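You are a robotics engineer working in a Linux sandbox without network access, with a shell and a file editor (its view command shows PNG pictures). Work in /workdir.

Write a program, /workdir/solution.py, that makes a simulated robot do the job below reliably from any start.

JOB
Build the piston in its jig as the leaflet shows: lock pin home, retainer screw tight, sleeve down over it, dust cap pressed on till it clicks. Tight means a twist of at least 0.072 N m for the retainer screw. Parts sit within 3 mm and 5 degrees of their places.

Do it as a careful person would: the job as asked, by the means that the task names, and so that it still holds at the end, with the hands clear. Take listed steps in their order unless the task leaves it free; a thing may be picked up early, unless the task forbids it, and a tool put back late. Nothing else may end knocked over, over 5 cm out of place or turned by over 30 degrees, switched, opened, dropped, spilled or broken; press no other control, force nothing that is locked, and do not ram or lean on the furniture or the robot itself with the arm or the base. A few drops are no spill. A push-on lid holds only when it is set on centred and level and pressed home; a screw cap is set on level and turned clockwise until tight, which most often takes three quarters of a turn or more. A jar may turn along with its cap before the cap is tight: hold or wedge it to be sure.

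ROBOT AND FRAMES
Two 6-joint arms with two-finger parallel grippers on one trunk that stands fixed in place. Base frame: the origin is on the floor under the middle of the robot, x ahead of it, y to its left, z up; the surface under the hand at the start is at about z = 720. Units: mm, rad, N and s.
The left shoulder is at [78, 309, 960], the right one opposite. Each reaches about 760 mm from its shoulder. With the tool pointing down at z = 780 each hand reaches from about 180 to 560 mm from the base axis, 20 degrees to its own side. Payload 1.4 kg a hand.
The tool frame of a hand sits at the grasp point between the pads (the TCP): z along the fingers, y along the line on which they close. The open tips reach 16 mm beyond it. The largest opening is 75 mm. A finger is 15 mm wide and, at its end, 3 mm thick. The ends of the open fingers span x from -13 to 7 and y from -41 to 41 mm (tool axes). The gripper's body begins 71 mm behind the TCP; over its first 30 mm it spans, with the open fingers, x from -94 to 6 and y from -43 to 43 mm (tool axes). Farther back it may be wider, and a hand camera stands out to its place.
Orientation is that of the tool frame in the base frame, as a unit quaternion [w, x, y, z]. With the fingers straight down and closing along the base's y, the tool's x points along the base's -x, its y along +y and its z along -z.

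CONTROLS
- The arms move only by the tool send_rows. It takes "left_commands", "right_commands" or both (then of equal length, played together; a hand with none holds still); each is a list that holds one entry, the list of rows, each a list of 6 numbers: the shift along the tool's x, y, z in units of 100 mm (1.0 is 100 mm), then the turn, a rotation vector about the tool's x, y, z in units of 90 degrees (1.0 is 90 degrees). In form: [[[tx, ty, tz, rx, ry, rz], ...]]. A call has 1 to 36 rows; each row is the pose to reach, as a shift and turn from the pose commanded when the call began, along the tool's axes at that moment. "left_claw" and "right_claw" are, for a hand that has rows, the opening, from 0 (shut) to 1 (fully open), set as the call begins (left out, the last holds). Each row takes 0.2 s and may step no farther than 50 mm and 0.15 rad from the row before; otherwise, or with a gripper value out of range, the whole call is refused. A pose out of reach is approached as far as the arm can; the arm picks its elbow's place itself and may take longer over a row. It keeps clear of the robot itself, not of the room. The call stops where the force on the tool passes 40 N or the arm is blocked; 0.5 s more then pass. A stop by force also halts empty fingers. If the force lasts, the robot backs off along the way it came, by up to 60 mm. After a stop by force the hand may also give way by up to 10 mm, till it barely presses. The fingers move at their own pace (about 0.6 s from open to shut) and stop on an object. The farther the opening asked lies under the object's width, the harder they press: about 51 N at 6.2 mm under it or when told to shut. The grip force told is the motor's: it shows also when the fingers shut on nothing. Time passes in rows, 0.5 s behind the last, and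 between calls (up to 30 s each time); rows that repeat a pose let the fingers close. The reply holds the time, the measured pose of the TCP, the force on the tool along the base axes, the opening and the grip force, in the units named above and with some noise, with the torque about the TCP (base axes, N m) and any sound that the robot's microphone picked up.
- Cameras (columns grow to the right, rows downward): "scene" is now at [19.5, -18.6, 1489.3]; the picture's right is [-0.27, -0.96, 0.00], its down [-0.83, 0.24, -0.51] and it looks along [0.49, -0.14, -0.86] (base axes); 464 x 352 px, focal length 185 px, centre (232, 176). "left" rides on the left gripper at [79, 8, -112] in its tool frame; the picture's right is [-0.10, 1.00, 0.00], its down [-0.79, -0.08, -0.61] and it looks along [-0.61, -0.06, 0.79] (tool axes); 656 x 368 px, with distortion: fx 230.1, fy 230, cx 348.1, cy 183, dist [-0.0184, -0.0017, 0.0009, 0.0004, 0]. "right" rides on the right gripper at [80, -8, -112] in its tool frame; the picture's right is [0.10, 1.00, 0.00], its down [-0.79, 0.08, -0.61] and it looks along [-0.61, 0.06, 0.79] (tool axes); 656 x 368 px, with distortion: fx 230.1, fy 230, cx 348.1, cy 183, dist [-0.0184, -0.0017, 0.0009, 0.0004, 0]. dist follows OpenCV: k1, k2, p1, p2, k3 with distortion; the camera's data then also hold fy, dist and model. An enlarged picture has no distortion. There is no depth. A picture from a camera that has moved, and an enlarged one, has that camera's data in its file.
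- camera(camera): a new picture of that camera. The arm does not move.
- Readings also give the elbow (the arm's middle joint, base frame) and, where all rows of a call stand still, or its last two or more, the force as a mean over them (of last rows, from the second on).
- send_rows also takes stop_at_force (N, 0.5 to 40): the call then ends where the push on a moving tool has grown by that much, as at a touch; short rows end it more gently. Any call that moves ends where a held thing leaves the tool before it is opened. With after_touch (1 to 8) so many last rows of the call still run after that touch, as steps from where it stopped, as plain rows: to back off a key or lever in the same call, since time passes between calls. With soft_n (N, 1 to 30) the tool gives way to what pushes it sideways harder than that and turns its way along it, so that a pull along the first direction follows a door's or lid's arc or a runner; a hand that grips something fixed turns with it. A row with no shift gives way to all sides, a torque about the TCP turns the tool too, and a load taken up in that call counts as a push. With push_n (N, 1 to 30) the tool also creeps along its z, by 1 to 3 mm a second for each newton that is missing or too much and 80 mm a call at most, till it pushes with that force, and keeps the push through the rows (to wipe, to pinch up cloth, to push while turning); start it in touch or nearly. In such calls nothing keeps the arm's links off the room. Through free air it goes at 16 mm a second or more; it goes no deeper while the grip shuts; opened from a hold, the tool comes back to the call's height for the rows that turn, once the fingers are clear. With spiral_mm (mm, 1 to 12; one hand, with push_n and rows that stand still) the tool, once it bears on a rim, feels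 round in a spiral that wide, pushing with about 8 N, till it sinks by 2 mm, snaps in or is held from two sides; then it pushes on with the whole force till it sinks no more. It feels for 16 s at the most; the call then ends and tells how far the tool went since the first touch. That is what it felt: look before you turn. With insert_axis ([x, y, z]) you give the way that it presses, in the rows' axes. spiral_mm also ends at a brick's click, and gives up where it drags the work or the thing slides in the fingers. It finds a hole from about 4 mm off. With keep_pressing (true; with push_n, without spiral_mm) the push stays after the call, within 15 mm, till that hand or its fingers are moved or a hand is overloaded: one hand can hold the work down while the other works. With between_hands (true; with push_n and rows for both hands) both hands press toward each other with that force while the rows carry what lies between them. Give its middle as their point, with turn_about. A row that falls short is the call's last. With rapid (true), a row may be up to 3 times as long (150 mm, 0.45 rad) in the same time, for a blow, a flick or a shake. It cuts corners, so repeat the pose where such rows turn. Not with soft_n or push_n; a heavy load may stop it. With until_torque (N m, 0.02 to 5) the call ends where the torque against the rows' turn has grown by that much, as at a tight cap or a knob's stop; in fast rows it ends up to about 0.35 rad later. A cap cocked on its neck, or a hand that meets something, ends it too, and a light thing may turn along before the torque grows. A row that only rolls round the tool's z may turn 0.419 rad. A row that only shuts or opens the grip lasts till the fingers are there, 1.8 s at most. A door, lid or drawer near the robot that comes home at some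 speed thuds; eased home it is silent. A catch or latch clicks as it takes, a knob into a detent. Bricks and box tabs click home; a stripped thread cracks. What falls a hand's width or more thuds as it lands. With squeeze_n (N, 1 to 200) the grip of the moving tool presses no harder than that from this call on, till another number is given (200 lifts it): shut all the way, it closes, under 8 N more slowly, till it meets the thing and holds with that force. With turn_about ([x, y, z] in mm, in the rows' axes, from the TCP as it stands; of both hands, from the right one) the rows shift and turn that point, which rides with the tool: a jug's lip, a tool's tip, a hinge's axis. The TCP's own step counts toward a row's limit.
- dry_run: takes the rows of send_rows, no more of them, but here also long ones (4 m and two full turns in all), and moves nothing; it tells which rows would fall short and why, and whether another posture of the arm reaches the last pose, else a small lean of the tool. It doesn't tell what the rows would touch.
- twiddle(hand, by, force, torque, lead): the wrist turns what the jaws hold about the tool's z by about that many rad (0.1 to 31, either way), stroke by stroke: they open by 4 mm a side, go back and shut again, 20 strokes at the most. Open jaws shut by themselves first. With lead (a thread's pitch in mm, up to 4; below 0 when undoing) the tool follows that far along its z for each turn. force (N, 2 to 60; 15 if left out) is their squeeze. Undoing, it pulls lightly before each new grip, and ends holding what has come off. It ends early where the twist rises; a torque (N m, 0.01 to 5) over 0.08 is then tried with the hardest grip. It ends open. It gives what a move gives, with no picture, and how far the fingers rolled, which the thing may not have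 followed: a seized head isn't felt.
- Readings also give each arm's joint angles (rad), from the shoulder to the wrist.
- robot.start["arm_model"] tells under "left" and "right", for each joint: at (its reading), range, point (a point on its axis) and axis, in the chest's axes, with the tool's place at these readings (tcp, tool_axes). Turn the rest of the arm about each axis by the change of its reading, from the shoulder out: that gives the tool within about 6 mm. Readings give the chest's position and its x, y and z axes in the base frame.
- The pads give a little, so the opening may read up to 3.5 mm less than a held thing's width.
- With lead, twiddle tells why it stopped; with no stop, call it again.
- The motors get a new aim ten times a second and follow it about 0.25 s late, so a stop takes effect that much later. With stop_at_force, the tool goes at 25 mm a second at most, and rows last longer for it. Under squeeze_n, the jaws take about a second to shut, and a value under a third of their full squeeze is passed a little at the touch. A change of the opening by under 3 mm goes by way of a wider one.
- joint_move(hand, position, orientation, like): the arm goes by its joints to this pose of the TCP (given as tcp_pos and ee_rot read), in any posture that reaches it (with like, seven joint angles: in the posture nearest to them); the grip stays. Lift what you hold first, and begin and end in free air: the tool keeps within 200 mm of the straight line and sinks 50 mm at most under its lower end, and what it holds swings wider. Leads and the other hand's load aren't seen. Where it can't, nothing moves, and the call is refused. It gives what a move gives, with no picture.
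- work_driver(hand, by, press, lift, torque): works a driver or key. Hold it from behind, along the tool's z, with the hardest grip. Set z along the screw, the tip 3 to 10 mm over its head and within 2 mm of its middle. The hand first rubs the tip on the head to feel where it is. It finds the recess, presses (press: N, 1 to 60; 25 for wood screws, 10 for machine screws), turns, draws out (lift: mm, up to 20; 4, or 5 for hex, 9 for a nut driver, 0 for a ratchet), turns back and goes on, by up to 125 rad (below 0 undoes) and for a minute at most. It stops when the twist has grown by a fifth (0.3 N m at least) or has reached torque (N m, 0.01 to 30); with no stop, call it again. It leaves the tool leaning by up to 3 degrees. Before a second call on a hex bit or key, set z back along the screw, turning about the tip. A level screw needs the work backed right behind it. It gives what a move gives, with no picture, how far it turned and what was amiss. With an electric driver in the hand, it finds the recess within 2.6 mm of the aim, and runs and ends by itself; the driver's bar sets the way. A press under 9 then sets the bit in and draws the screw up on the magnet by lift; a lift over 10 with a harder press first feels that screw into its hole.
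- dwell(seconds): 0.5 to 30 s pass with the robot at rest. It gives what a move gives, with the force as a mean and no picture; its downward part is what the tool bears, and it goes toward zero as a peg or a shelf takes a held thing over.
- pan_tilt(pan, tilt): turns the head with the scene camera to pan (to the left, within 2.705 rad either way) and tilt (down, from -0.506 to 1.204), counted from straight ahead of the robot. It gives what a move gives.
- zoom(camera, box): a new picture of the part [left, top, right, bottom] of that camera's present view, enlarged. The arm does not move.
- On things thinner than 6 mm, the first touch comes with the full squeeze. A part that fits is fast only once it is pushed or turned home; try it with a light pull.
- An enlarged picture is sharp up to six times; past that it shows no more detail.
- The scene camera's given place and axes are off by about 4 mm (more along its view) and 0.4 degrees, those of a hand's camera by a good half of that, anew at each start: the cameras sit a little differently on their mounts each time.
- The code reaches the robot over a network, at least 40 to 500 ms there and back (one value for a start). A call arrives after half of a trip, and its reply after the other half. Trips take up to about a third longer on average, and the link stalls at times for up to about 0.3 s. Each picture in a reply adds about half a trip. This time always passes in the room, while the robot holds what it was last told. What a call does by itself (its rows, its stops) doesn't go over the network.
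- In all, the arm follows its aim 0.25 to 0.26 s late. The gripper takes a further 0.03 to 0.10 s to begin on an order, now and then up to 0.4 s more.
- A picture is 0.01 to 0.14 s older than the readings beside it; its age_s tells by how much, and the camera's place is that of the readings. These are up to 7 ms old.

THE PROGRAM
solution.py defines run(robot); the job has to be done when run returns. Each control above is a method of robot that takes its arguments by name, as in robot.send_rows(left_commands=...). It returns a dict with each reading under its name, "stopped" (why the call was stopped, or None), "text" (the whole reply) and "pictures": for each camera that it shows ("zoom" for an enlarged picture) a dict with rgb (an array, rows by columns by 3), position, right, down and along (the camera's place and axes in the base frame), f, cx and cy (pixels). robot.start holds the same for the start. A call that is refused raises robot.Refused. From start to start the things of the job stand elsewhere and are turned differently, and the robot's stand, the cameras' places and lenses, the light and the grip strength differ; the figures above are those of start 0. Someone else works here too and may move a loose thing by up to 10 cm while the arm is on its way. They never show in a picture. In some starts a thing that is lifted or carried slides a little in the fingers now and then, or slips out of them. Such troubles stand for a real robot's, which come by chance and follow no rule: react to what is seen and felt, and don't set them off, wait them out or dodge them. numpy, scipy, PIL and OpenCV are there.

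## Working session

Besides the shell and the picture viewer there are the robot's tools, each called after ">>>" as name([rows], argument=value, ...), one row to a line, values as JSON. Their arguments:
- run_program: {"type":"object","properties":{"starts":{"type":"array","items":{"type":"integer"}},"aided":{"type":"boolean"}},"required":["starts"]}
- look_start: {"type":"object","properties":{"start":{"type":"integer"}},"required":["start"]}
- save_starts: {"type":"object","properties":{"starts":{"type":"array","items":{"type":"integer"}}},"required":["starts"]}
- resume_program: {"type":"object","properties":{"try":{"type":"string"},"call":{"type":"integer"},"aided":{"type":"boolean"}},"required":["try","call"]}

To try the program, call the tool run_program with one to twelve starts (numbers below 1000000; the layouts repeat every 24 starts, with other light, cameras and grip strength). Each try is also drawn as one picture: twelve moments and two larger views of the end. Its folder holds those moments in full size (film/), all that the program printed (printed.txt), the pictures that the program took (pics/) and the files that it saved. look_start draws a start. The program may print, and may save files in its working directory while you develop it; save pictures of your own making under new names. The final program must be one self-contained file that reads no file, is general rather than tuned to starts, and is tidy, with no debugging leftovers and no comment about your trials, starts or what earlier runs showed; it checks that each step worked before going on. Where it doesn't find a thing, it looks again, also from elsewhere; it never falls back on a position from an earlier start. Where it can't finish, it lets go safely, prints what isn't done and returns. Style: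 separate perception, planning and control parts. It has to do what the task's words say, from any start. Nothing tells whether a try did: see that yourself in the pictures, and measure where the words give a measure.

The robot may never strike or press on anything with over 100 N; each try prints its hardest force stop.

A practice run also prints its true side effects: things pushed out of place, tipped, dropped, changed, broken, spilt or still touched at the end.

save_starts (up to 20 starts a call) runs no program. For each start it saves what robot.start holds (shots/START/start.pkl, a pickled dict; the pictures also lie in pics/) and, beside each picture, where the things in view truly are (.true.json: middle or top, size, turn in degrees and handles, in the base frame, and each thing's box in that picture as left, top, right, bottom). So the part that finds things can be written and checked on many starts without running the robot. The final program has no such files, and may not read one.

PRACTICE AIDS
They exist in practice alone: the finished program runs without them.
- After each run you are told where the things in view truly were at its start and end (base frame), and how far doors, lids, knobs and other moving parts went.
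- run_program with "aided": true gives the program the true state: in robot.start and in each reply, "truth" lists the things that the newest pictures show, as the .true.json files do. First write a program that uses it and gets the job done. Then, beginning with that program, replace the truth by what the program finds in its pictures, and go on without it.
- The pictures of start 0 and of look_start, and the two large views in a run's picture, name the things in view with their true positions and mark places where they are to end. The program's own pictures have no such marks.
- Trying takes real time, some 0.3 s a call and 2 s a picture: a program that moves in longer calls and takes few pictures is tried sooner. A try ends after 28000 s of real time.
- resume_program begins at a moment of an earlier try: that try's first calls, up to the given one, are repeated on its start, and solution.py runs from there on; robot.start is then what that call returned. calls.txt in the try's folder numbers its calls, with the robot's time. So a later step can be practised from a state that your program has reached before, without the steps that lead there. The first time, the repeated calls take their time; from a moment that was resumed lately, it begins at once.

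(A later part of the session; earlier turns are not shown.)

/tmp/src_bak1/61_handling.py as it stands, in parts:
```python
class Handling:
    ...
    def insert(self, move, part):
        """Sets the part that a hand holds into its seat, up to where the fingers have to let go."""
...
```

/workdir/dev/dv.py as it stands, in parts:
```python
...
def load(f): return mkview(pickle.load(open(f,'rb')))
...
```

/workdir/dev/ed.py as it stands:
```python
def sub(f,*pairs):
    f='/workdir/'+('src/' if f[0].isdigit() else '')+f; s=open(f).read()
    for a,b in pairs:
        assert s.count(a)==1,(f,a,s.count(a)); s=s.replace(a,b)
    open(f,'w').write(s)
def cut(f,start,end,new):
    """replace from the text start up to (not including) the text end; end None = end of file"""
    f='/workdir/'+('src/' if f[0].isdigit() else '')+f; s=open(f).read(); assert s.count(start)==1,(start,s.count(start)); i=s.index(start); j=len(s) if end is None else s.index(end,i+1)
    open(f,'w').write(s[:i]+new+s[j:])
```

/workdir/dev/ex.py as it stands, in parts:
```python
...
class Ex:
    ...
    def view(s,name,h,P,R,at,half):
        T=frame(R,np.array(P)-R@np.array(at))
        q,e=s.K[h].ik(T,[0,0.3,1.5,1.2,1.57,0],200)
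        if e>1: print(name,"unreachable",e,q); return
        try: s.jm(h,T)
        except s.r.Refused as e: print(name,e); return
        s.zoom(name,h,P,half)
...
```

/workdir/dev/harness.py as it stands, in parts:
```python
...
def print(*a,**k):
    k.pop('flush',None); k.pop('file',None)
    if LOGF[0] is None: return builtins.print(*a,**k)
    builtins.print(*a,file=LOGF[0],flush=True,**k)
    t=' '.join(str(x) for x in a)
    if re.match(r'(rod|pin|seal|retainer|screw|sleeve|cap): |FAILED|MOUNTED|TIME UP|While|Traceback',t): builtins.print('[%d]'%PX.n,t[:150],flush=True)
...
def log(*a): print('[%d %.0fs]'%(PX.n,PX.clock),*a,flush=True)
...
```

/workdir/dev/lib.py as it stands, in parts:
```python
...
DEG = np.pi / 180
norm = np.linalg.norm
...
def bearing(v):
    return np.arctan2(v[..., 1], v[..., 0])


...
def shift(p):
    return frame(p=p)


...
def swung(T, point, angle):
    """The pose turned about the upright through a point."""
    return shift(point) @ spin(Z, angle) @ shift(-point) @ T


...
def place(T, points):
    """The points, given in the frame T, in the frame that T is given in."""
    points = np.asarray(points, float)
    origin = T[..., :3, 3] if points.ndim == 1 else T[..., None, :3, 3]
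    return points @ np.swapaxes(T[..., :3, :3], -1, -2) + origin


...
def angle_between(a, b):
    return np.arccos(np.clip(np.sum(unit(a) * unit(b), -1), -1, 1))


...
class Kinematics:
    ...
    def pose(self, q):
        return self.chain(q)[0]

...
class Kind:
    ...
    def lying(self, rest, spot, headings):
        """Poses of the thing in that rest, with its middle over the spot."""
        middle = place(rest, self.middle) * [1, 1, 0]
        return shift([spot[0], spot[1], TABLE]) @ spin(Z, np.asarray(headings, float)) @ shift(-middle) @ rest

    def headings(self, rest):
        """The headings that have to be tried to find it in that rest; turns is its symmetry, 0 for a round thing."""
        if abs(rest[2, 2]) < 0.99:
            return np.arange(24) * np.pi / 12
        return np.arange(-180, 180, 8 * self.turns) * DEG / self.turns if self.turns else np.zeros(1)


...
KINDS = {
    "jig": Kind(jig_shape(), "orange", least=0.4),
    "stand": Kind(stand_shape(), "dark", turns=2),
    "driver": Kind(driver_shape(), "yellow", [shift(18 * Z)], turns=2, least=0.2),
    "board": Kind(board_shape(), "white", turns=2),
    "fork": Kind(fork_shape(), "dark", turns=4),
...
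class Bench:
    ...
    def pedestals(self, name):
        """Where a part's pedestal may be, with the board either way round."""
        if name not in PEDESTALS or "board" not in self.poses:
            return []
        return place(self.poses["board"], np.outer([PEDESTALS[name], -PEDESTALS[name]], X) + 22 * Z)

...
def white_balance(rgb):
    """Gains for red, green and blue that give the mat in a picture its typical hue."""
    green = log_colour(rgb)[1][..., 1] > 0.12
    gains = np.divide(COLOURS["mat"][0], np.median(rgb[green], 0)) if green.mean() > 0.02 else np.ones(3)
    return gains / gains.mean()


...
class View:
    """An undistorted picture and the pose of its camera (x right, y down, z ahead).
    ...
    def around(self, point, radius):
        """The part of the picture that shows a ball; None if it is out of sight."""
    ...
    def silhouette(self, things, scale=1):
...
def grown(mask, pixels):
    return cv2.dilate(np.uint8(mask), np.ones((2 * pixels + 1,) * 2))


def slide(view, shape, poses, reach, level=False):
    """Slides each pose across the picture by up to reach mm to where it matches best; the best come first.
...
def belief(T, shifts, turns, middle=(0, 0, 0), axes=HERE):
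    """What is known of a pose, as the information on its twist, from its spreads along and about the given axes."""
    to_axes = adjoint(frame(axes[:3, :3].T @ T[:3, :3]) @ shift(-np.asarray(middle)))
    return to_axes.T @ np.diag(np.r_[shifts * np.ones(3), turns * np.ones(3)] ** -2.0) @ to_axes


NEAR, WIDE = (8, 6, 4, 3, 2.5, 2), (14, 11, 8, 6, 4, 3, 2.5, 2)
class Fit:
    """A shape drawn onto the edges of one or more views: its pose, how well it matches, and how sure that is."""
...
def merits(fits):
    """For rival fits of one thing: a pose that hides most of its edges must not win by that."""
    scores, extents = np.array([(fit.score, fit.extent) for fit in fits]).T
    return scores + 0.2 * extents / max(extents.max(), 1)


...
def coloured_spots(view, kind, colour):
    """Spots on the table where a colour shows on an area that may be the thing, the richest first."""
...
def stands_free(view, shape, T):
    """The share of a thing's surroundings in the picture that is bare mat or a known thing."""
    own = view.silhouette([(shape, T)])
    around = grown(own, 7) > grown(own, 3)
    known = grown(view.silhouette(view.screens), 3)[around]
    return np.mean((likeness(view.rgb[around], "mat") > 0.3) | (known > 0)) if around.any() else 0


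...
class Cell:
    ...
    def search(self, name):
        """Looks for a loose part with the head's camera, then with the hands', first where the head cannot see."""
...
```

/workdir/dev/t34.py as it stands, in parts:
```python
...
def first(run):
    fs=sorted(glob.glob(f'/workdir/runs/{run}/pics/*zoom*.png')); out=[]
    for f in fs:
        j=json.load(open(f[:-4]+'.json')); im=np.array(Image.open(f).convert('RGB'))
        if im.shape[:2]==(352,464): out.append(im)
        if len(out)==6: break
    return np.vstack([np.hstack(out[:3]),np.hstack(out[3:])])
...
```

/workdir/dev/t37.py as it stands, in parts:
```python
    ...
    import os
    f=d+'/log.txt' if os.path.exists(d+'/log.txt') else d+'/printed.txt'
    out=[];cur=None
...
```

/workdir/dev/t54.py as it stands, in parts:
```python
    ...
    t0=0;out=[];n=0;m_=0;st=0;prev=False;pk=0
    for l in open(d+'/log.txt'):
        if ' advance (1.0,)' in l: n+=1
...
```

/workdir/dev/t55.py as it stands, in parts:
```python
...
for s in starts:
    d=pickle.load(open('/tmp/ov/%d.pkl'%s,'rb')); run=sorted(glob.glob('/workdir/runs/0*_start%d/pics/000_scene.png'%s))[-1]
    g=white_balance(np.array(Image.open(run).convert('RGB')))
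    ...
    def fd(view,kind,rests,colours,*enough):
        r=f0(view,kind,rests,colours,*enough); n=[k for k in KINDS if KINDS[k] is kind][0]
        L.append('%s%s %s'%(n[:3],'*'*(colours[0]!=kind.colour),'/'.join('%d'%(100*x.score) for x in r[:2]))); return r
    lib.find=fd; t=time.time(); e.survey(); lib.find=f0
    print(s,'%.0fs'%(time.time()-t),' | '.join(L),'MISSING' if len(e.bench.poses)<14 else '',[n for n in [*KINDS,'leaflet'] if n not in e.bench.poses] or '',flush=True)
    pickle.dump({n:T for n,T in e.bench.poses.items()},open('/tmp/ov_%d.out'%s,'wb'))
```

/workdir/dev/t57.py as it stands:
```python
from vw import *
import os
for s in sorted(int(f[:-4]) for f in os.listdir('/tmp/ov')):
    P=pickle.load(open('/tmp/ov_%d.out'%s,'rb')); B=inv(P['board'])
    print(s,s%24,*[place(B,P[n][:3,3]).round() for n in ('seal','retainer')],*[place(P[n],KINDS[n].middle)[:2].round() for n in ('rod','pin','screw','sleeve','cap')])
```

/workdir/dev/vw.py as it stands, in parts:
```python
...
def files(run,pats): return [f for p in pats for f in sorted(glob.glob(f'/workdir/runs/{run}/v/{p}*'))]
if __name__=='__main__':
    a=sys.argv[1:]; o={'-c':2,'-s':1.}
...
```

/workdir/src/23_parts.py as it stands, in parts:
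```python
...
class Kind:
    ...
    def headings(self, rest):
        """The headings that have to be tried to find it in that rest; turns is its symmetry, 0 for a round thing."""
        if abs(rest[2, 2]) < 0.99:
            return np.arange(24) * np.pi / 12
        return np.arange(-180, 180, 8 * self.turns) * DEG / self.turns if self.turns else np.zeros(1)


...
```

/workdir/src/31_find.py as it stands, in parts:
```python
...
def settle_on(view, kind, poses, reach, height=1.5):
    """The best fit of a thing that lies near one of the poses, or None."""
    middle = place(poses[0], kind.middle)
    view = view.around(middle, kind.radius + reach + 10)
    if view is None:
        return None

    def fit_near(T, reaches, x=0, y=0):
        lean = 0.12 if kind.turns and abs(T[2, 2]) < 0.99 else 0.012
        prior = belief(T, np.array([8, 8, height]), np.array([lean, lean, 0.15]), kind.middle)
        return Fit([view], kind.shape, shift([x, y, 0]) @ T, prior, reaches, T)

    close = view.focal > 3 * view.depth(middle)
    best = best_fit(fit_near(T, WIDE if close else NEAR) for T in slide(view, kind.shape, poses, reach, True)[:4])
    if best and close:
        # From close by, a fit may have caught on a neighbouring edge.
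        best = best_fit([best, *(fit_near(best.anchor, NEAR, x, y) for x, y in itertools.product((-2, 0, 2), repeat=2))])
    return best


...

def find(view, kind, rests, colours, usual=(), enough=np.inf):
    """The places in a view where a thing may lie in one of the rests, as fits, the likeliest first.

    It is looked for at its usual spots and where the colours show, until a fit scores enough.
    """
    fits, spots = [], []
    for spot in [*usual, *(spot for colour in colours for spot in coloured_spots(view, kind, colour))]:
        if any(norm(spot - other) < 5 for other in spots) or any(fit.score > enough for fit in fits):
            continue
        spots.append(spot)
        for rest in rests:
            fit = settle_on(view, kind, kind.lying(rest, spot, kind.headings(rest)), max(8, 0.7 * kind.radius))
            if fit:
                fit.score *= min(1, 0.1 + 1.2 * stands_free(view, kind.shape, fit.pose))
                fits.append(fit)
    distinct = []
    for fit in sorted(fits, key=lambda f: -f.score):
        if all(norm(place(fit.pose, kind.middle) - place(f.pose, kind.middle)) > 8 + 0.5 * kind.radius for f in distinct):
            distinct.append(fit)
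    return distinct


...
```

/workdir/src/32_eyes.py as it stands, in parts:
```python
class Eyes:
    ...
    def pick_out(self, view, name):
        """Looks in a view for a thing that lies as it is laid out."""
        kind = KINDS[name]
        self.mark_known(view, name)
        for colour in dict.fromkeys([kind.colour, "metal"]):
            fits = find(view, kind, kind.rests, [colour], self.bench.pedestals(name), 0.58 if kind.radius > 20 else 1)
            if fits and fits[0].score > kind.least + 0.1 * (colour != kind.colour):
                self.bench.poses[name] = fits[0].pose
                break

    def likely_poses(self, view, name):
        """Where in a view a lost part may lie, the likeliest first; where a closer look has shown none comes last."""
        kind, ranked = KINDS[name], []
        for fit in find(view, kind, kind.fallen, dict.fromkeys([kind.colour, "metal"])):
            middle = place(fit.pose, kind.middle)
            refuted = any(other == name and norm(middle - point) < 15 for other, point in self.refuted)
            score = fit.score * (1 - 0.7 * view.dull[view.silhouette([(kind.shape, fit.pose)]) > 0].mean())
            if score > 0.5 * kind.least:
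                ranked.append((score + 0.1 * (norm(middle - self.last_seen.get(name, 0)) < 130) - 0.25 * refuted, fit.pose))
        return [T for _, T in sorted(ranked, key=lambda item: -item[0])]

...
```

View /tmp/a.png

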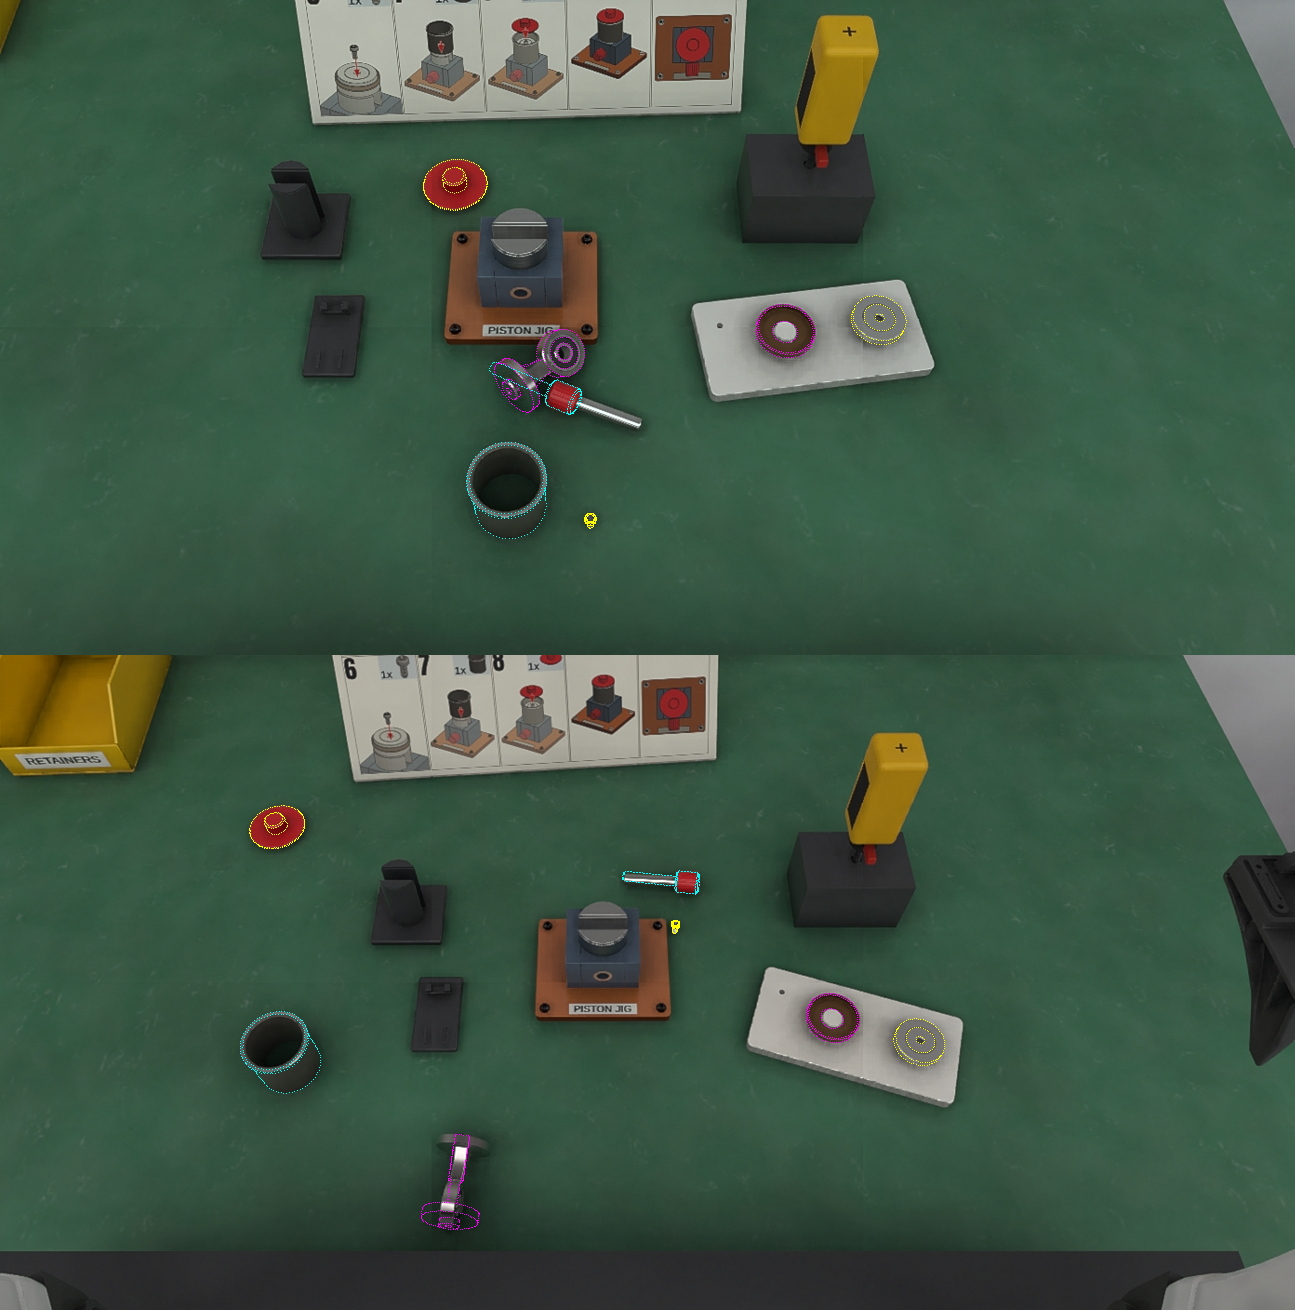

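```bash
cd /workdir/dev; cat > t58.py <<'EOF'
from vw import *
import sys,lib
def getv(s):
    d=pickle.load(open('/tmp/ov/%d.pkl'%s,'rb')); run=sorted(glob.glob('/workdir/runs/0*_start%d/pics/000_scene.png'%s))[-1]
    g=white_balance(np.array(Image.open(run).convert('RGB')))
    return View(np.uint8(np.minimum(d['rgb']*g+.5,255)),d['f'],d['c'],d['pose']),pickle.load(open('/tmp/ov_%d.out'%s,'rb'))
if __name__=='__main__':
  for s,name in ((27,'pin'),(58,'rod')):
    v,P=getv(s); kind=KINDS[name]; order=list(KINDS)
    v.screens=[(KINDS[n].shape,P[n]) for n in order[:order.index(name)]]; v.dull=grown(v.silhouette([t for t in v.screens if t[0] is not KINDS['board'].shape]),2)
    spots=coloured_spots(v,kind,kind.colour); print(s,name,np.array(spots),kind.radius)
    for rest in kind.rests:
      for reach in (0.7,0.9):
        poses=kind.lying(rest,spots[0],kind.headings(rest)); w=v.around(place(poses[0],kind.middle),kind.radius*(1+reach)+10)
        out=[]
        for T in slide(w,kind.shape,poses,reach*kind.radius,True)[:8]:
            f=Fit([w],kind.shape,T,belief(T,np.array([8,8,1.5]),np.array([.12,.12,.15]) if kind.turns else np.array([.012,.012,.15]),kind.middle),NEAR)
            out.append('%d:%d/%d/%d'%(bearing(f.pose[:3,2])/DEG,f.score*100,100*stands_free(v,kind.shape,f.pose),f.extent))
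        print(reach,' '.join(out))
EOF
python3 t58.py; python3 - <<'EOF'
import json
for t in json.load(open('/workdir/shots/10/pics/000_scene.true.json'))['things'][:1]: print(t)
EOF
```

```text
27 pin [[410.07  17.69 729.47]] 40.41136365383715
0.7 -106:38/92/27 -119:21/74/0 -15:33/74/29 62:38/66/35 -95:25/76/1 43:31/54/17 -29:30/74/19 0:30/65/17
0.9 -106:38/92/27 -117:27/78/15 62:37/66/33 -16:35/75/36 -95:25/76/1 -29:30/74/19 43:31/54/17 0:32/65/21
58 rod [[252.96 117.56 741.38]] 41.331616237323374
0.7 -5:41/92/44 -11:37/98/37 176:42/89/36 14:28/77/-5 -28:27/86/9 -164:23/81/-16 167:31/89/15 152:24/87/-7
0.9 -10:36/99/47 -4:38/98/52 176:42/89/36 167:31/63/14 14:27/77/-5 -165:24/87/-1 -26:27/87/10 151:21/80/-23
0.7 -9:24/100/-15 1:26/99/3 -28:23/98/-10 11:23/85/8 -178:22/84/-18 163:22/95/-14 74:18/86/-37 147:21/90/-11
0.9 -9:24/100/-14 -4:26/98/6 -28:24/98/-4 11:23/85/8 -179:23/94/-3 77:19/89/-25 161:19/94/-36 147:20/90/-15
0.7 -15:25/100/0 -1:30/100/24 165:23/95/-13 179:25/90/-11 -27:23/99/-2 15:22/86/-10 -167:21/62/-22 151:24/86/-11
0.9 -15:25/100/0 -1:30/100/24 165:23/95/-12 179:25/90/-12 -27:23/99/-5 -164:23/62/-18 15:22/86/-10 151:24/86/-10
0.7 -13:29/100/12 0:27/100/15 -28:22/85/-8 15:23/86/0 179:26/95/11 -162:24/90/-12 149:22/91/-8 163:20/93/-32
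0.9 -12:30/100/14 0:27/100/11 -28:22/85/-10 15:23/86/0 179:26/95/15 -162:24/90/-15 149:23/91/-6 163:20/93/-32
{'name': 'piston rod', 'centre': [246.0, 124.0, 741.0], 'size': [47.0, 47.0, 78.0], 'yaw': -7.0, 'tilt': 86, 'foot_top_z': [715.0, 768.0], 'box': [215, 180, 229, 200]}
```

```bash
cd /workdir/dev; cat > t59.py <<'EOF'
"""pin and rod in the overviews under variants"""
from t58 import *
import os,re
def truth(s,name):
    # first close look in the run's log
    for d in sorted(glob.glob('/workdir/runs/0*_start%d'%s))[::-1]:
        f=d+'/log.txt' if os.path.exists(d+'/log.txt') else d+'/printed.txt'
        for l in open(f):
            m=re.search(r'examine %s \w+ +[\d.]+ at \[(.*?)\] \[(.*?)\]'%name,l)
            if m: return np.array(m.group(1).split(),float),np.array(m.group(2).split(),float)
def variant(view,kind,rest,spot,n,top,reaches,polish):
    reach=0.8*kind.radius; poses=kind.lying(rest,spot,np.arange(n)*2*np.pi/n); w=view.around(place(poses[0],kind.middle),kind.radius+reach+10)
    lean=.12 if kind.turns else .012
    def fn(T,x=0,y=0): return Fit([w],kind.shape,shift([x,y,0])@T,belief(T,np.array([8,8,1.5]),np.array([lean,lean,.15]),kind.middle),reaches,T)
    fits=[fn(T) for T in slide(w,kind.shape,poses,reach,True)[:top]]
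    if polish:
        for f in sorted(fits,key=lambda f:-f.score)[:polish]:
            fits+=[fn(T) for T in slide(w,kind.shape,swung(f.anchor,place(f.anchor,kind.middle),np.arange(-12,13,3)*DEG),6,True)[:2]]
    for f in fits: f.score*=min(1,.1+1.2*stands_free(view,kind.shape,f.pose))
    return fits
for name in sys.argv[1:]:
  for s in sorted(int(f[:-4]) for f in os.listdir('/tmp/ov')):
    v,P=getv(s); kind=KINDS[name]; order=list(KINDS); tr=truth(s,name)
    if tr is None: continue
    v.screens=[(KINDS[n].shape,P[n]) for n in order[:order.index(name)]]; v.dull=grown(v.silhouette([t for t in v.screens if t[0] is not KINDS['board'].shape]),2)
    spots=coloured_spots(v,kind,kind.colour); spot=min(spots,key=lambda p:norm(p-tr[0])); out=[]
    for var in ((24,4,NEAR,0),(48,6,NEAR,0),(72,8,NEAR[2:],0),(24,4,NEAR,2)):
        t=time.time(); fits=sum([variant(v,kind,r,spot,*var) for r in kind.rests],[]); err=np.array([angle_between(f.pose[:3,2]*[1,1,0],tr[1]*[1,1,0])/DEG for f in fits]); sc=np.array([f.score for f in fits]); m=merits(fits)
        out.append('err %3d/%3d sc %2d vs %2d %.1fs'%(err[sc.argmax()],err[m.argmax()],100*sc[err<20].max(initial=0),100*sc[err>20].max(initial=0),time.time()-t))
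    print(name,s,' | '.join(out),flush=True)
EOF
timeout 570 python3 t59.py pin rod
```

```text
pin 12 err   2/  2 sc 38 vs 21 0.3s | err   0/  0 sc 45 vs  0 0.4s | err   0/  0 sc 46 vs  0 0.5s | err   0/  0 sc 45 vs 21 0.5s
pin 13 err   3/  3 sc 45 vs 20 0.3s | err   0/  0 sc 55 vs  0 0.4s | err   1/  1 sc 51 vs  0 0.5s | err   0/  0 sc 55 vs 20 0.5s
pin 14 err   3/  3 sc 40 vs 23 0.2s | err   0/  0 sc 47 vs  0 0.4s | err   0/  0 sc 47 vs  0 0.5s | err   0/  0 sc 47 vs 23 0.4s
pin 15 err   0/  0 sc 63 vs  0 0.3s | err   0/  0 sc 64 vs  0 0.5s | err   0/  0 sc 63 vs  0 0.6s | err   0/  0 sc 63 vs  0 0.5s
pin 16 err   1/  1 sc 41 vs  0 0.2s | err   2/  2 sc 42 vs  0 0.4s | err   0/  0 sc 44 vs  0 0.4s | err   2/  2 sc 43 vs  0 0.4s
pin 17 err   0/  0 sc 61 vs 29 0.3s | err   0/  0 sc 62 vs  0 0.4s | err   0/  0 sc 61 vs  0 0.5s | err   0/  0 sc 62 vs 29 0.5s
pin 18 err   1/  1 sc 52 vs 15 0.2s | err   0/  1 sc 52 vs  0 0.3s | err   1/  1 sc 52 vs 20 0.4s | err   1/  1 sc 52 vs 15 0.4s
pin 19 err   1/  1 sc 52 vs 29 0.3s | err   1/  1 sc 52 vs 31 0.4s | err   0/  0 sc 52 vs 31 0.5s | err   1/  1 sc 52 vs 29 0.5s
pin 20 err   2/  2 sc 45 vs 27 0.3s | err   2/  2 sc 45 vs 23 0.4s | err   0/  0 sc 48 vs 22 0.5s | err   2/  2 sc 46 vs 27 0.6s
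pin 21 err   1/  1 sc 55 vs 23 0.3s | err   1/  1 sc 55 vs 21 0.5s | err   1/  1 sc 55 vs 21 0.5s | err   1/  1 sc 55 vs 23 0.5s
pin 22 err   0/  0 sc 49 vs 19 0.2s | err   0/  0 sc 49 vs  0 0.3s | err   0/  0 sc 49 vs  0 0.4s | err   0/  0 sc 49 vs 19 0.4s
pin 23 err   0/  0 sc 52 vs  0 0.2s | err   0/  0 sc 52 vs  0 0.4s | err   0/  0 sc 53 vs  0 0.4s | err   0/  0 sc 53 vs  0 0.4s
pin 25 err   0/  0 sc 68 vs 36 0.3s | err   0/  0 sc 68 vs 36 0.4s | err   0/  0 sc 68 vs 38 0.5s | err   0/  0 sc 68 vs 36 0.5s
pin 26 err   0/  0 sc 64 vs 29 0.2s | err   0/  0 sc 64 vs 30 0.3s | err   0/  0 sc 64 vs  0 0.4s | err   0/  0 sc 64 vs 31 0.4s
pin 27 err   3/ 93 sc 38 vs 34 0.2s | err   0/  0 sc 42 vs 34 0.4s | err   0/  0 sc 40 vs 34 0.5s | err   0/  0 sc 43 vs 34 0.5s
pin 29 err   4/  4 sc 50 vs 21 0.2s | err   2/  2 sc 59 vs 21 0.4s | err   2/  2 sc 60 vs  0 0.5s | err   2/  2 sc 60 vs 21 0.4s
pin 30 err   3/  3 sc 41 vs 16 0.2s | err   1/  1 sc 46 vs  0 0.4s | err   1/  1 sc 45 vs 22 0.4s | err   1/  1 sc 45 vs 16 0.4s
pin 31 err   5/  5 sc 56 vs 29 0.2s | err   5/  5 sc 56 vs  0 0.4s | err   5/  5 sc 57 vs  0 0.5s | err   5/  5 sc 57 vs 29 0.4s
pin 32 err   2/  2 sc 48 vs 19 0.2s | err   1/  1 sc 49 vs  0 0.3s | err   0/  1 sc 49 vs 22 0.3s | err   1/  1 sc 49 vs 19 0.3s
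pin 35 err   0/  0 sc 46 vs 32 0.2s | err   0/  0 sc 46 vs 32 0.3s | err   0/  0 sc 46 vs 32 0.4s | err   0/  0 sc 46 vs 32 0.4s
pin 48 err   3/  3 sc 44 vs  0 0.3s | err   3/  3 sc 44 vs  0 0.4s | err   4/  4 sc 42 vs 23 0.5s | err   3/  3 sc 44 vs  0 0.5s
pin 49 err   0/  0 sc 65 vs 33 0.3s | err   0/  0 sc 65 vs 34 0.4s | err   0/  0 sc 65 vs 33 0.5s | err   0/  0 sc 65 vs 33 0.5s
pin 52 err   2/  2 sc 40 vs 25 0.3s | err   0/  0 sc 45 vs  0 0.5s | err   0/  0 sc 44 vs  0 0.6s | err   0/  0 sc 44 vs 25 0.5s
pin 55 err   6/  6 sc 53 vs 30 0.3s | err   6/  6 sc 53 vs  0 0.4s | err   1/  1 sc 57 vs  0 0.5s | err   6/  6 sc 53 vs 30 0.4s
pin 57 err   1/  1 sc 40 vs  0 0.3s | err   1/  1 sc 40 vs  0 0.4s | err   1/  1 sc 46 vs  0 0.5s | err   1/  2 sc 40 vs  0 0.5s
pin 58 err   2/  2 sc 40 vs 25 0.2s | err   2/  2 sc 40 vs  0 0.4s | err   3/  2 sc 41 vs  0 0.5s | err   2/  2 sc 41 vs 25 0.4s
rod 12 err   1/  1 sc 51 vs 26 1.5s | err   1/  1 sc 51 vs 33 2.3s | err   0/  0 sc 42 vs 31 2.9s | err   1/  1 sc 51 vs 26 2.8s
rod 13 err   0/  0 sc 53 vs 30 1.4s | err   0/  0 sc 53 vs 27 2.3s | err   0/  0 sc 53 vs 26 2.7s | err   0/  0 sc 53 vs 30 2.6s
rod 14 err   0/  0 sc 44 vs 36 1.3s | err   2/  2 sc 55 vs 36 2.2s | err   2/  2 sc 55 vs 36 2.6s | err   2/  2 sc 55 vs 36 2.6s
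rod 15 err   1/  1 sc 53 vs 25 1.3s | err   0/  0 sc 53 vs 23 2.2s | err   0/  0 sc 53 vs 24 2.6s | err   0/  0 sc 54 vs 25 2.6s
rod 16 err   1/  1 sc 39 vs 31 1.3s | err   3/  1 sc 40 vs 31 2.1s | err   5/  0 sc 40 vs 31 2.6s | err   2/  1 sc 45 vs 31 2.4s
rod 17 err   0/  0 sc 56 vs 31 1.3s | err   0/  0 sc 57 vs 31 2.1s | err   0/  0 sc 57 vs 30 2.6s | err   0/  0 sc 57 vs 31 2.5s
rod 18 err 179/179 sc 25 vs 49 1.2s | err 179/179 sc 23 vs 49 1.9s | err 179/179 sc 22 vs 50 2.2s | err 179/179 sc 25 vs 49 2.2s
rod 19 err   1/  1 sc 45 vs 27 1.4s | err   0/  0 sc 49 vs 33 2.4s | err   0/  0 sc 49 vs 25 2.9s | err   0/  0 sc 49 vs 27 2.7s
rod 20 err   0/  0 sc 57 vs 33 1.5s | err   0/  0 sc 57 vs 34 2.4s | err   0/  0 sc 57 vs 30 2.9s | err   0/  0 sc 57 vs 35 2.7s
rod 21 err   5/  5 sc 38 vs 28 1.5s | err   1/  1 sc 51 vs 28 2.4s | err   1/  1 sc 51 vs 27 2.9s | err   1/  1 sc 51 vs 28 2.7s
rod 22 err   0/  0 sc 60 vs 32 1.3s | err   0/  0 sc 60 vs 29 2.1s | err   0/  0 sc 60 vs 30 2.5s | err   0/  0 sc 60 vs 32 2.4s
rod 23 err   0/  0 sc 60 vs 43 1.4s | err   0/  0 sc 60 vs 46 2.3s | err   2/  0 sc 61 vs 46 2.7s | err   0/  0 sc 60 vs 46 2.6s
rod 25 err   0/  0 sc 64 vs 40 1.4s | err   0/  0 sc 64 vs 44 2.3s | err   0/  0 sc 62 vs 43 2.8s | err   0/  0 sc 64 vs 40 2.7s
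rod 26 err   0/  0 sc 49 vs 29 1.3s | err   0/  0 sc 49 vs 33 2.1s | err   0/  0 sc 49 vs 35 2.5s | err   0/  0 sc 49 vs 34 2.4s
rod 27 err   0/  0 sc 56 vs 34 1.6s | err   0/  0 sc 56 vs 34 2.7s | err   0/  0 sc 41 vs 34 3.3s | err   0/  0 sc 56 vs 35 3.0s
rod 29 err   0/  0 sc 54 vs 33 1.3s | err   0/  0 sc 54 vs 33 2.1s | err   0/  0 sc 54 vs 31 2.6s | err   0/  0 sc 54 vs 33 2.5s
rod 30 err   0/  0 sc 46 vs 22 1.4s | err   0/  0 sc 47 vs 25 2.3s | err   0/  0 sc 48 vs 25 2.7s | err   0/  0 sc 48 vs 22 2.6s
rod 31 err   0/  0 sc 52 vs 29 1.2s | err   0/  0 sc 52 vs 28 1.8s | err   0/  0 sc 52 vs 23 2.1s | err   0/  0 sc 52 vs 37 2.1s
rod 32 err   0/  0 sc 50 vs 27 1.3s | err   0/  0 sc 50 vs 25 2.2s | err   0/  0 sc 51 vs 25 2.7s | err   0/  0 sc 50 vs 27 2.8s
rod 35 err   0/  0 sc 57 vs 28 1.4s | err   0/  0 sc 57 vs 28 2.2s | err   0/  0 sc 57 vs 27 2.5s | err   0/  0 sc 57 vs 29 2.3s
rod 48 err   0/  0 sc 47 vs 22 1.4s | err   0/  0 sc 47 vs 22 2.3s | err   0/  0 sc 47 vs 22 2.7s | err   0/  0 sc 47 vs 22 2.5s
rod 49 err   0/  0 sc 64 vs 34 1.4s | err   0/  0 sc 64 vs 46 2.3s | err   0/  0 sc 64 vs 42 2.8s | err   0/  0 sc 65 vs 34 2.7s
rod 52 err   2/  2 sc 44 vs 34 1.4s | err   0/  0 sc 53 vs 31 2.2s | err   0/  0 sc 53 vs 29 2.6s | err   0/  0 sc 53 vs 35 2.6s
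rod 55 err   0/  0 sc 46 vs 29 1.2s | err   0/  0 sc 46 vs 28 1.8s | err   0/  1 sc 46 vs 27 2.1s | err   0/  0 sc 48 vs 29 2.1s
rod 57 err   0/  0 sc 48 vs 27 1.3s | err   0/  0 sc 48 vs 27 1.9s | err   0/  0 sc 48 vs 21 2.3s | err   0/  0 sc 49 vs 27 2.2s
rod 58 err 175/175 sc 38 vs 42 1.1s | err   0/  0 sc 48 vs 42 1.8s | err   0/  0 sc 46 vs 35 2.3s | err   0/  0 sc 49 vs 42 2.2s
```

```bash
cd /workdir; python3 - <<'EOF'
import sys; sys.path.insert(0,'dev')
from ed import *
sub('23_parts.py',("return np.arange(24) * np.pi / 12","return np.arange(48) * np.pi / 24"))
sub('31_find.py',("slide(view, kind.shape, poses, reach, True)[:4])","slide(view, kind.shape, poses, reach, True)[:6])"),("max(8, 0.7 * kind.radius)","max(8, 0.8 * kind.radius)"))
EOF
python3 build.py dev/harness.py dev/e3.py; cd dev; timeout 560 python3 t55.py 27 58 52 49 18 22; python3 t57.py | grep -E "^(27|58|52|49|18|22) "; rm -rf /tmp/src_034; cp -r ../src /tmp/src_034
```

```text
3027 lines
27 11s jig 57 | sta 74 | dri 46 | boa 69 | for 56/24 | res 70 | cap 64 | sle 70 | sea 52/11 | ret 53/35 | pin 42 | rod 56/41 | scr 58/34  
58 7s jig 66 | sta 74 | dri 47 | boa 59 | for 70/25 | res 70 | cap 66 | sle 63 | sea 52/11 | ret 53/50 | pin 40 | rod 48 | scr 71  
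52 11s jig 52 | sta 72 | dri 46/12 | boa 55 | for 71 | res 72 | cap 57/16 | sle 56/21 | sea 52/15 | ret 54/38 | pin 45 | rod 53/42 | scr 62  
49 8s jig 59 | sta 76 | dri 55/18 | boa 54/40 | for 69/24 | res 71/31 | cap 64 | sle 63 | sea 56/13 | ret 61 | pin 65 | rod 64 | scr 61  
18 7s jig 64 | sta 66 | dri 54 | boa 64 | for 66/20 | res 67 | cap 65 | sle 64 | sea 42/11 | ret 51/39 | pin 52 | rod 49 | scr 66/8  
22 7s jig 63 | sta 79 | dri 67/24 | boa 65 | for 71 | res 68 | cap 69 | sle 76 | sea 58/12 | ret 66/21 | pin 49 | rod 60 | scr 71/24  
18 18 [-25.   0.  22.] [55.  0. 20.] [241. 277.] [334.  63.] [536. 134.] [468. 298.] [588.  19.]
22 22 [-25.  -0.  21.] [56.  1. 20.] [ 575. -191.] [304. 221.] [387.  -0.] [331.  85.] [667. 219.]
27 3 [-25.   0.  21.] [56.  0. 20.] [435.  34.] [400.  -9.] [305.  -4.] [322.  59.] [637. 123.]
49 1 [-25.   1.  22.] [57.  1. 20.] [ 450. -202.] [ 427. -262.] [ 709. -300.] [460. 111.] [427. -28.]
52 4 [-26.   1.  21.] [55.  1. 20.] [721. 187.] [401.  -5.] [ 527. -405.] [476. 325.] [471. 122.]
58 10 [-25.   1.  21.] [-73.   7.  -1.] [250. 118.] [574. -68.] [515. -81.] [366. 287.] [648. 353.]
```

```bash
cd /workdir; python3 - <<'EOF'
import sys; sys.path.insert(0,'dev')
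from ed import *
cut('31_find.py','def find(view, kind','        for rest in rests:','''def find(view, kind, rests, spots, enough=np.inf):
    """The places near the spots where a thing may lie in one of the rests, as fits, the likeliest first."""
    fits, tried = [], []
    for spot in spots:
        if any(norm(spot - other) < 5 for other in tried) or any(fit.score > enough for fit in fits):
            continue
        tried.append(spot)
''')
cut('32_eyes.py','        for colour in dict.fromkeys([kind.colour, "metal"]):\n            fits','    def likely_poses','''        for spots, least in ((self.bench.pedestals(name), 0.38), (coloured_spots(view, kind, kind.colour), kind.least),
                             (coloured_spots(view, kind, "metal"), kind.least + 0.1)):
            fits = find(view, kind, kind.rests, spots, 0.58 if kind.radius > 20 else 1)
            if fits and fits[0].score > least:
                self.bench.poses[name] = fits[0].pose
                break

''')
sub('32_eyes.py',('''        for fit in find(view, kind, kind.fallen, dict.fromkeys([kind.colour, "metal"])):
''','''        spots = coloured_spots(view, kind, kind.colour) + coloured_spots(view, kind, "metal")
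        for fit in find(view, kind, kind.fallen, spots):
'''))
sub('dev/t55.py',("L.append('%s%s %s'%(n[:3],'*'*(colours[0]!=kind.colour),","len(colours) and L.append('%s%s %s'%(n[:3],'',"))
EOF
python3 build.py dev/harness.py dev/e3.py; cd dev; timeout 560 python3 t55.py | sed -E 's/jig.*(sea [0-9])/\1/'; python3 t57.py | sort -k2,2n | awk '{print}' | cut -c1-60; rm -rf /tmp/src_034; cp -r ../src /tmp/src_034
```

```text
3026 lines
12 13s sea 45/16 | ret 54/15 | pin 45 | rod 51 | scr 58  
13 11s sea 55/10 | ret 63 | pin 55 | rod 53 | scr 60  
14 11s sea 51/12 | ret 56/14 | pin 47 | rod 55 | scr 64  
15 11s sea 45/15 | ret 52/11 | pin 64 | rod 53 | scr 53  
16 10s sea 48/9 | ret 55/21 | pin 42 | rod 40 | scr 62/32  
17 11s sea 48/10 | ret 56/18 | pin 62 | rod 57 | scr 64  
18 11s sea 42/11 | ret 51/22 | pin 52 | rod 49 | scr 66/8  
19 11s sea 52/11 | ret 58/23 | pin 52 | rod 49 | scr 57  
20 11s sea 46/11 | ret 43/17 | pin 45 | rod 57 | scr 68  
21 11s sea 51/9 | ret 61/19 | pin 55 | rod 51 | scr 62  
22 11s sea 58/12 | ret 66/21 | pin 49 | rod 60 | scr 71/24  
23 11s sea 59 | ret 62 | pin 52 | rod 60 | scr 60  
25 12s sea 57/14 | ret 58 | pin 68 | rod 64 | scr 60  
26 12s sea 47/10 | ret 53/19 | pin 64 | rod 49 | scr 58  
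27 15s sea 52/11 | ret 53/17 | pin 42 | rod 56/41 | scr 58/34  
29 11s sea 58 | ret 60 | pin 59 | rod 54 | scr 60  
30 11s sea 48/11 | ret 56/14 | pin 46 | rod 47 | scr 68  
31 11s sea 56/13 | ret 60/21 | pin 56 | rod 52 | scr 69/26  
32 11s sea 55/12 | ret 58/19 | pin 49 | rod 50 | scr 68  
35 11s sea 52/15 | ret 56/14 | pin 46 | rod 57 | scr 58  
48 12s sea 55/16 | ret 65 | pin 44 | rod 47 | scr 62/23  
49 13s sea 56/13 | ret 61 | pin 65 | rod 64 | scr 61  
52 16s sea 52/12 | ret 53/20 | pin 45 | rod 53/42 | scr 62  
55 13s sea 56/12 | ret 59/24 | pin 53 | rod 46 | scr 62  
57 17s sea 52/13 | ret 61/23 | pin 40 | rod 48 | scr 65/12  
58 14s sea 52/11 | ret 50/25 | pin 40 | rod 48 | scr 71  
48 0 [-25.  -2.  22.] [55. -0. 21.] [ 392. -109.] [452. 129.
25 1 [-25.   1.  22.] [56.  1. 20.] [ 456. -204.] [ 435. -26
49 1 [-25.   1.  22.] [57.  1. 20.] [ 450. -202.] [ 427. -26
26 2 [-25.  -0.  23.] [55. -0. 22.] [633.   3.] [549. 130.] 
27 3 [-25.   0.  21.] [56.  0. 20.] [435.  34.] [400.  -9.] 
52 4 [-26.   1.  21.] [55.  1. 20.] [721. 187.] [401.  -5.] 
29 5 [-25.   1.  22.] [57.  1. 20.] [ 577. -146.] [381. -42.
30 6 [-25.   0.  21.] [56.  1. 20.] [ 516. -219.] [340. -71.
31 7 [-26.   0.  21.] [55.  1. 21.] [509. 205.] [647. -84.] 
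55 7 [-25.  -0.  22.] [55.  0. 21.] [492. 198.] [633. -85.] 
32 8 [-25.   1.  22.] [55.  1. 20.] [ 415. -111.] [282.  12.
57 9 [-24.   0.  21.] [56.  1. 20.] [ 296. -157.] [ 630. -26
58 10 [-25.   1.  21.] [56.  1. 20.] [250. 118.] [574. -68.]
35 11 [-25.  -0.  22.] [56. -0. 21.] [569. 294.] [582. -97.]
12 12 [-25.   1.  22.] [54.  1. 22.] [541.  -0.] [ 620. -140
13 13 [-25.   1.  21.] [57.  1. 19.] [ 594. -266.] [481. 113
14 14 [-25.   1.  21.] [56.  1. 20.] [ 346. -147.] [418. -51
15 15 [-25.  -0.  22.] [55. -0. 21.] [398. 170.] [540.  24.]
16 16 [-25.   0.  22.] [55.  0. 21.] [581. -96.] [552. 228.]
17 17 [-26.   0.  21.] [55.  1. 20.] [453. 305.] [ 480. -172
18 18 [-25.   0.  22.] [55.  0. 20.] [241. 277.] [334.  63.]
19 19 [-25.   0.  22.] [55.  1. 21.] [565.  37.] [350. 166.]
20 20 [-25.   0.  22.] [54. -1. 22.] [545.  38.] [326.  24.]
21 21 [-26.   0.  21.] [55.  1. 20.] [ 517. -123.] [472. 116
22 22 [-25.  -0.  21.] [56.  1. 20.] [ 575. -191.] [304. 221
23 23 [-25.   0.  22.] [56.  0. 20.] [626. -64.] [416. 129.]
```

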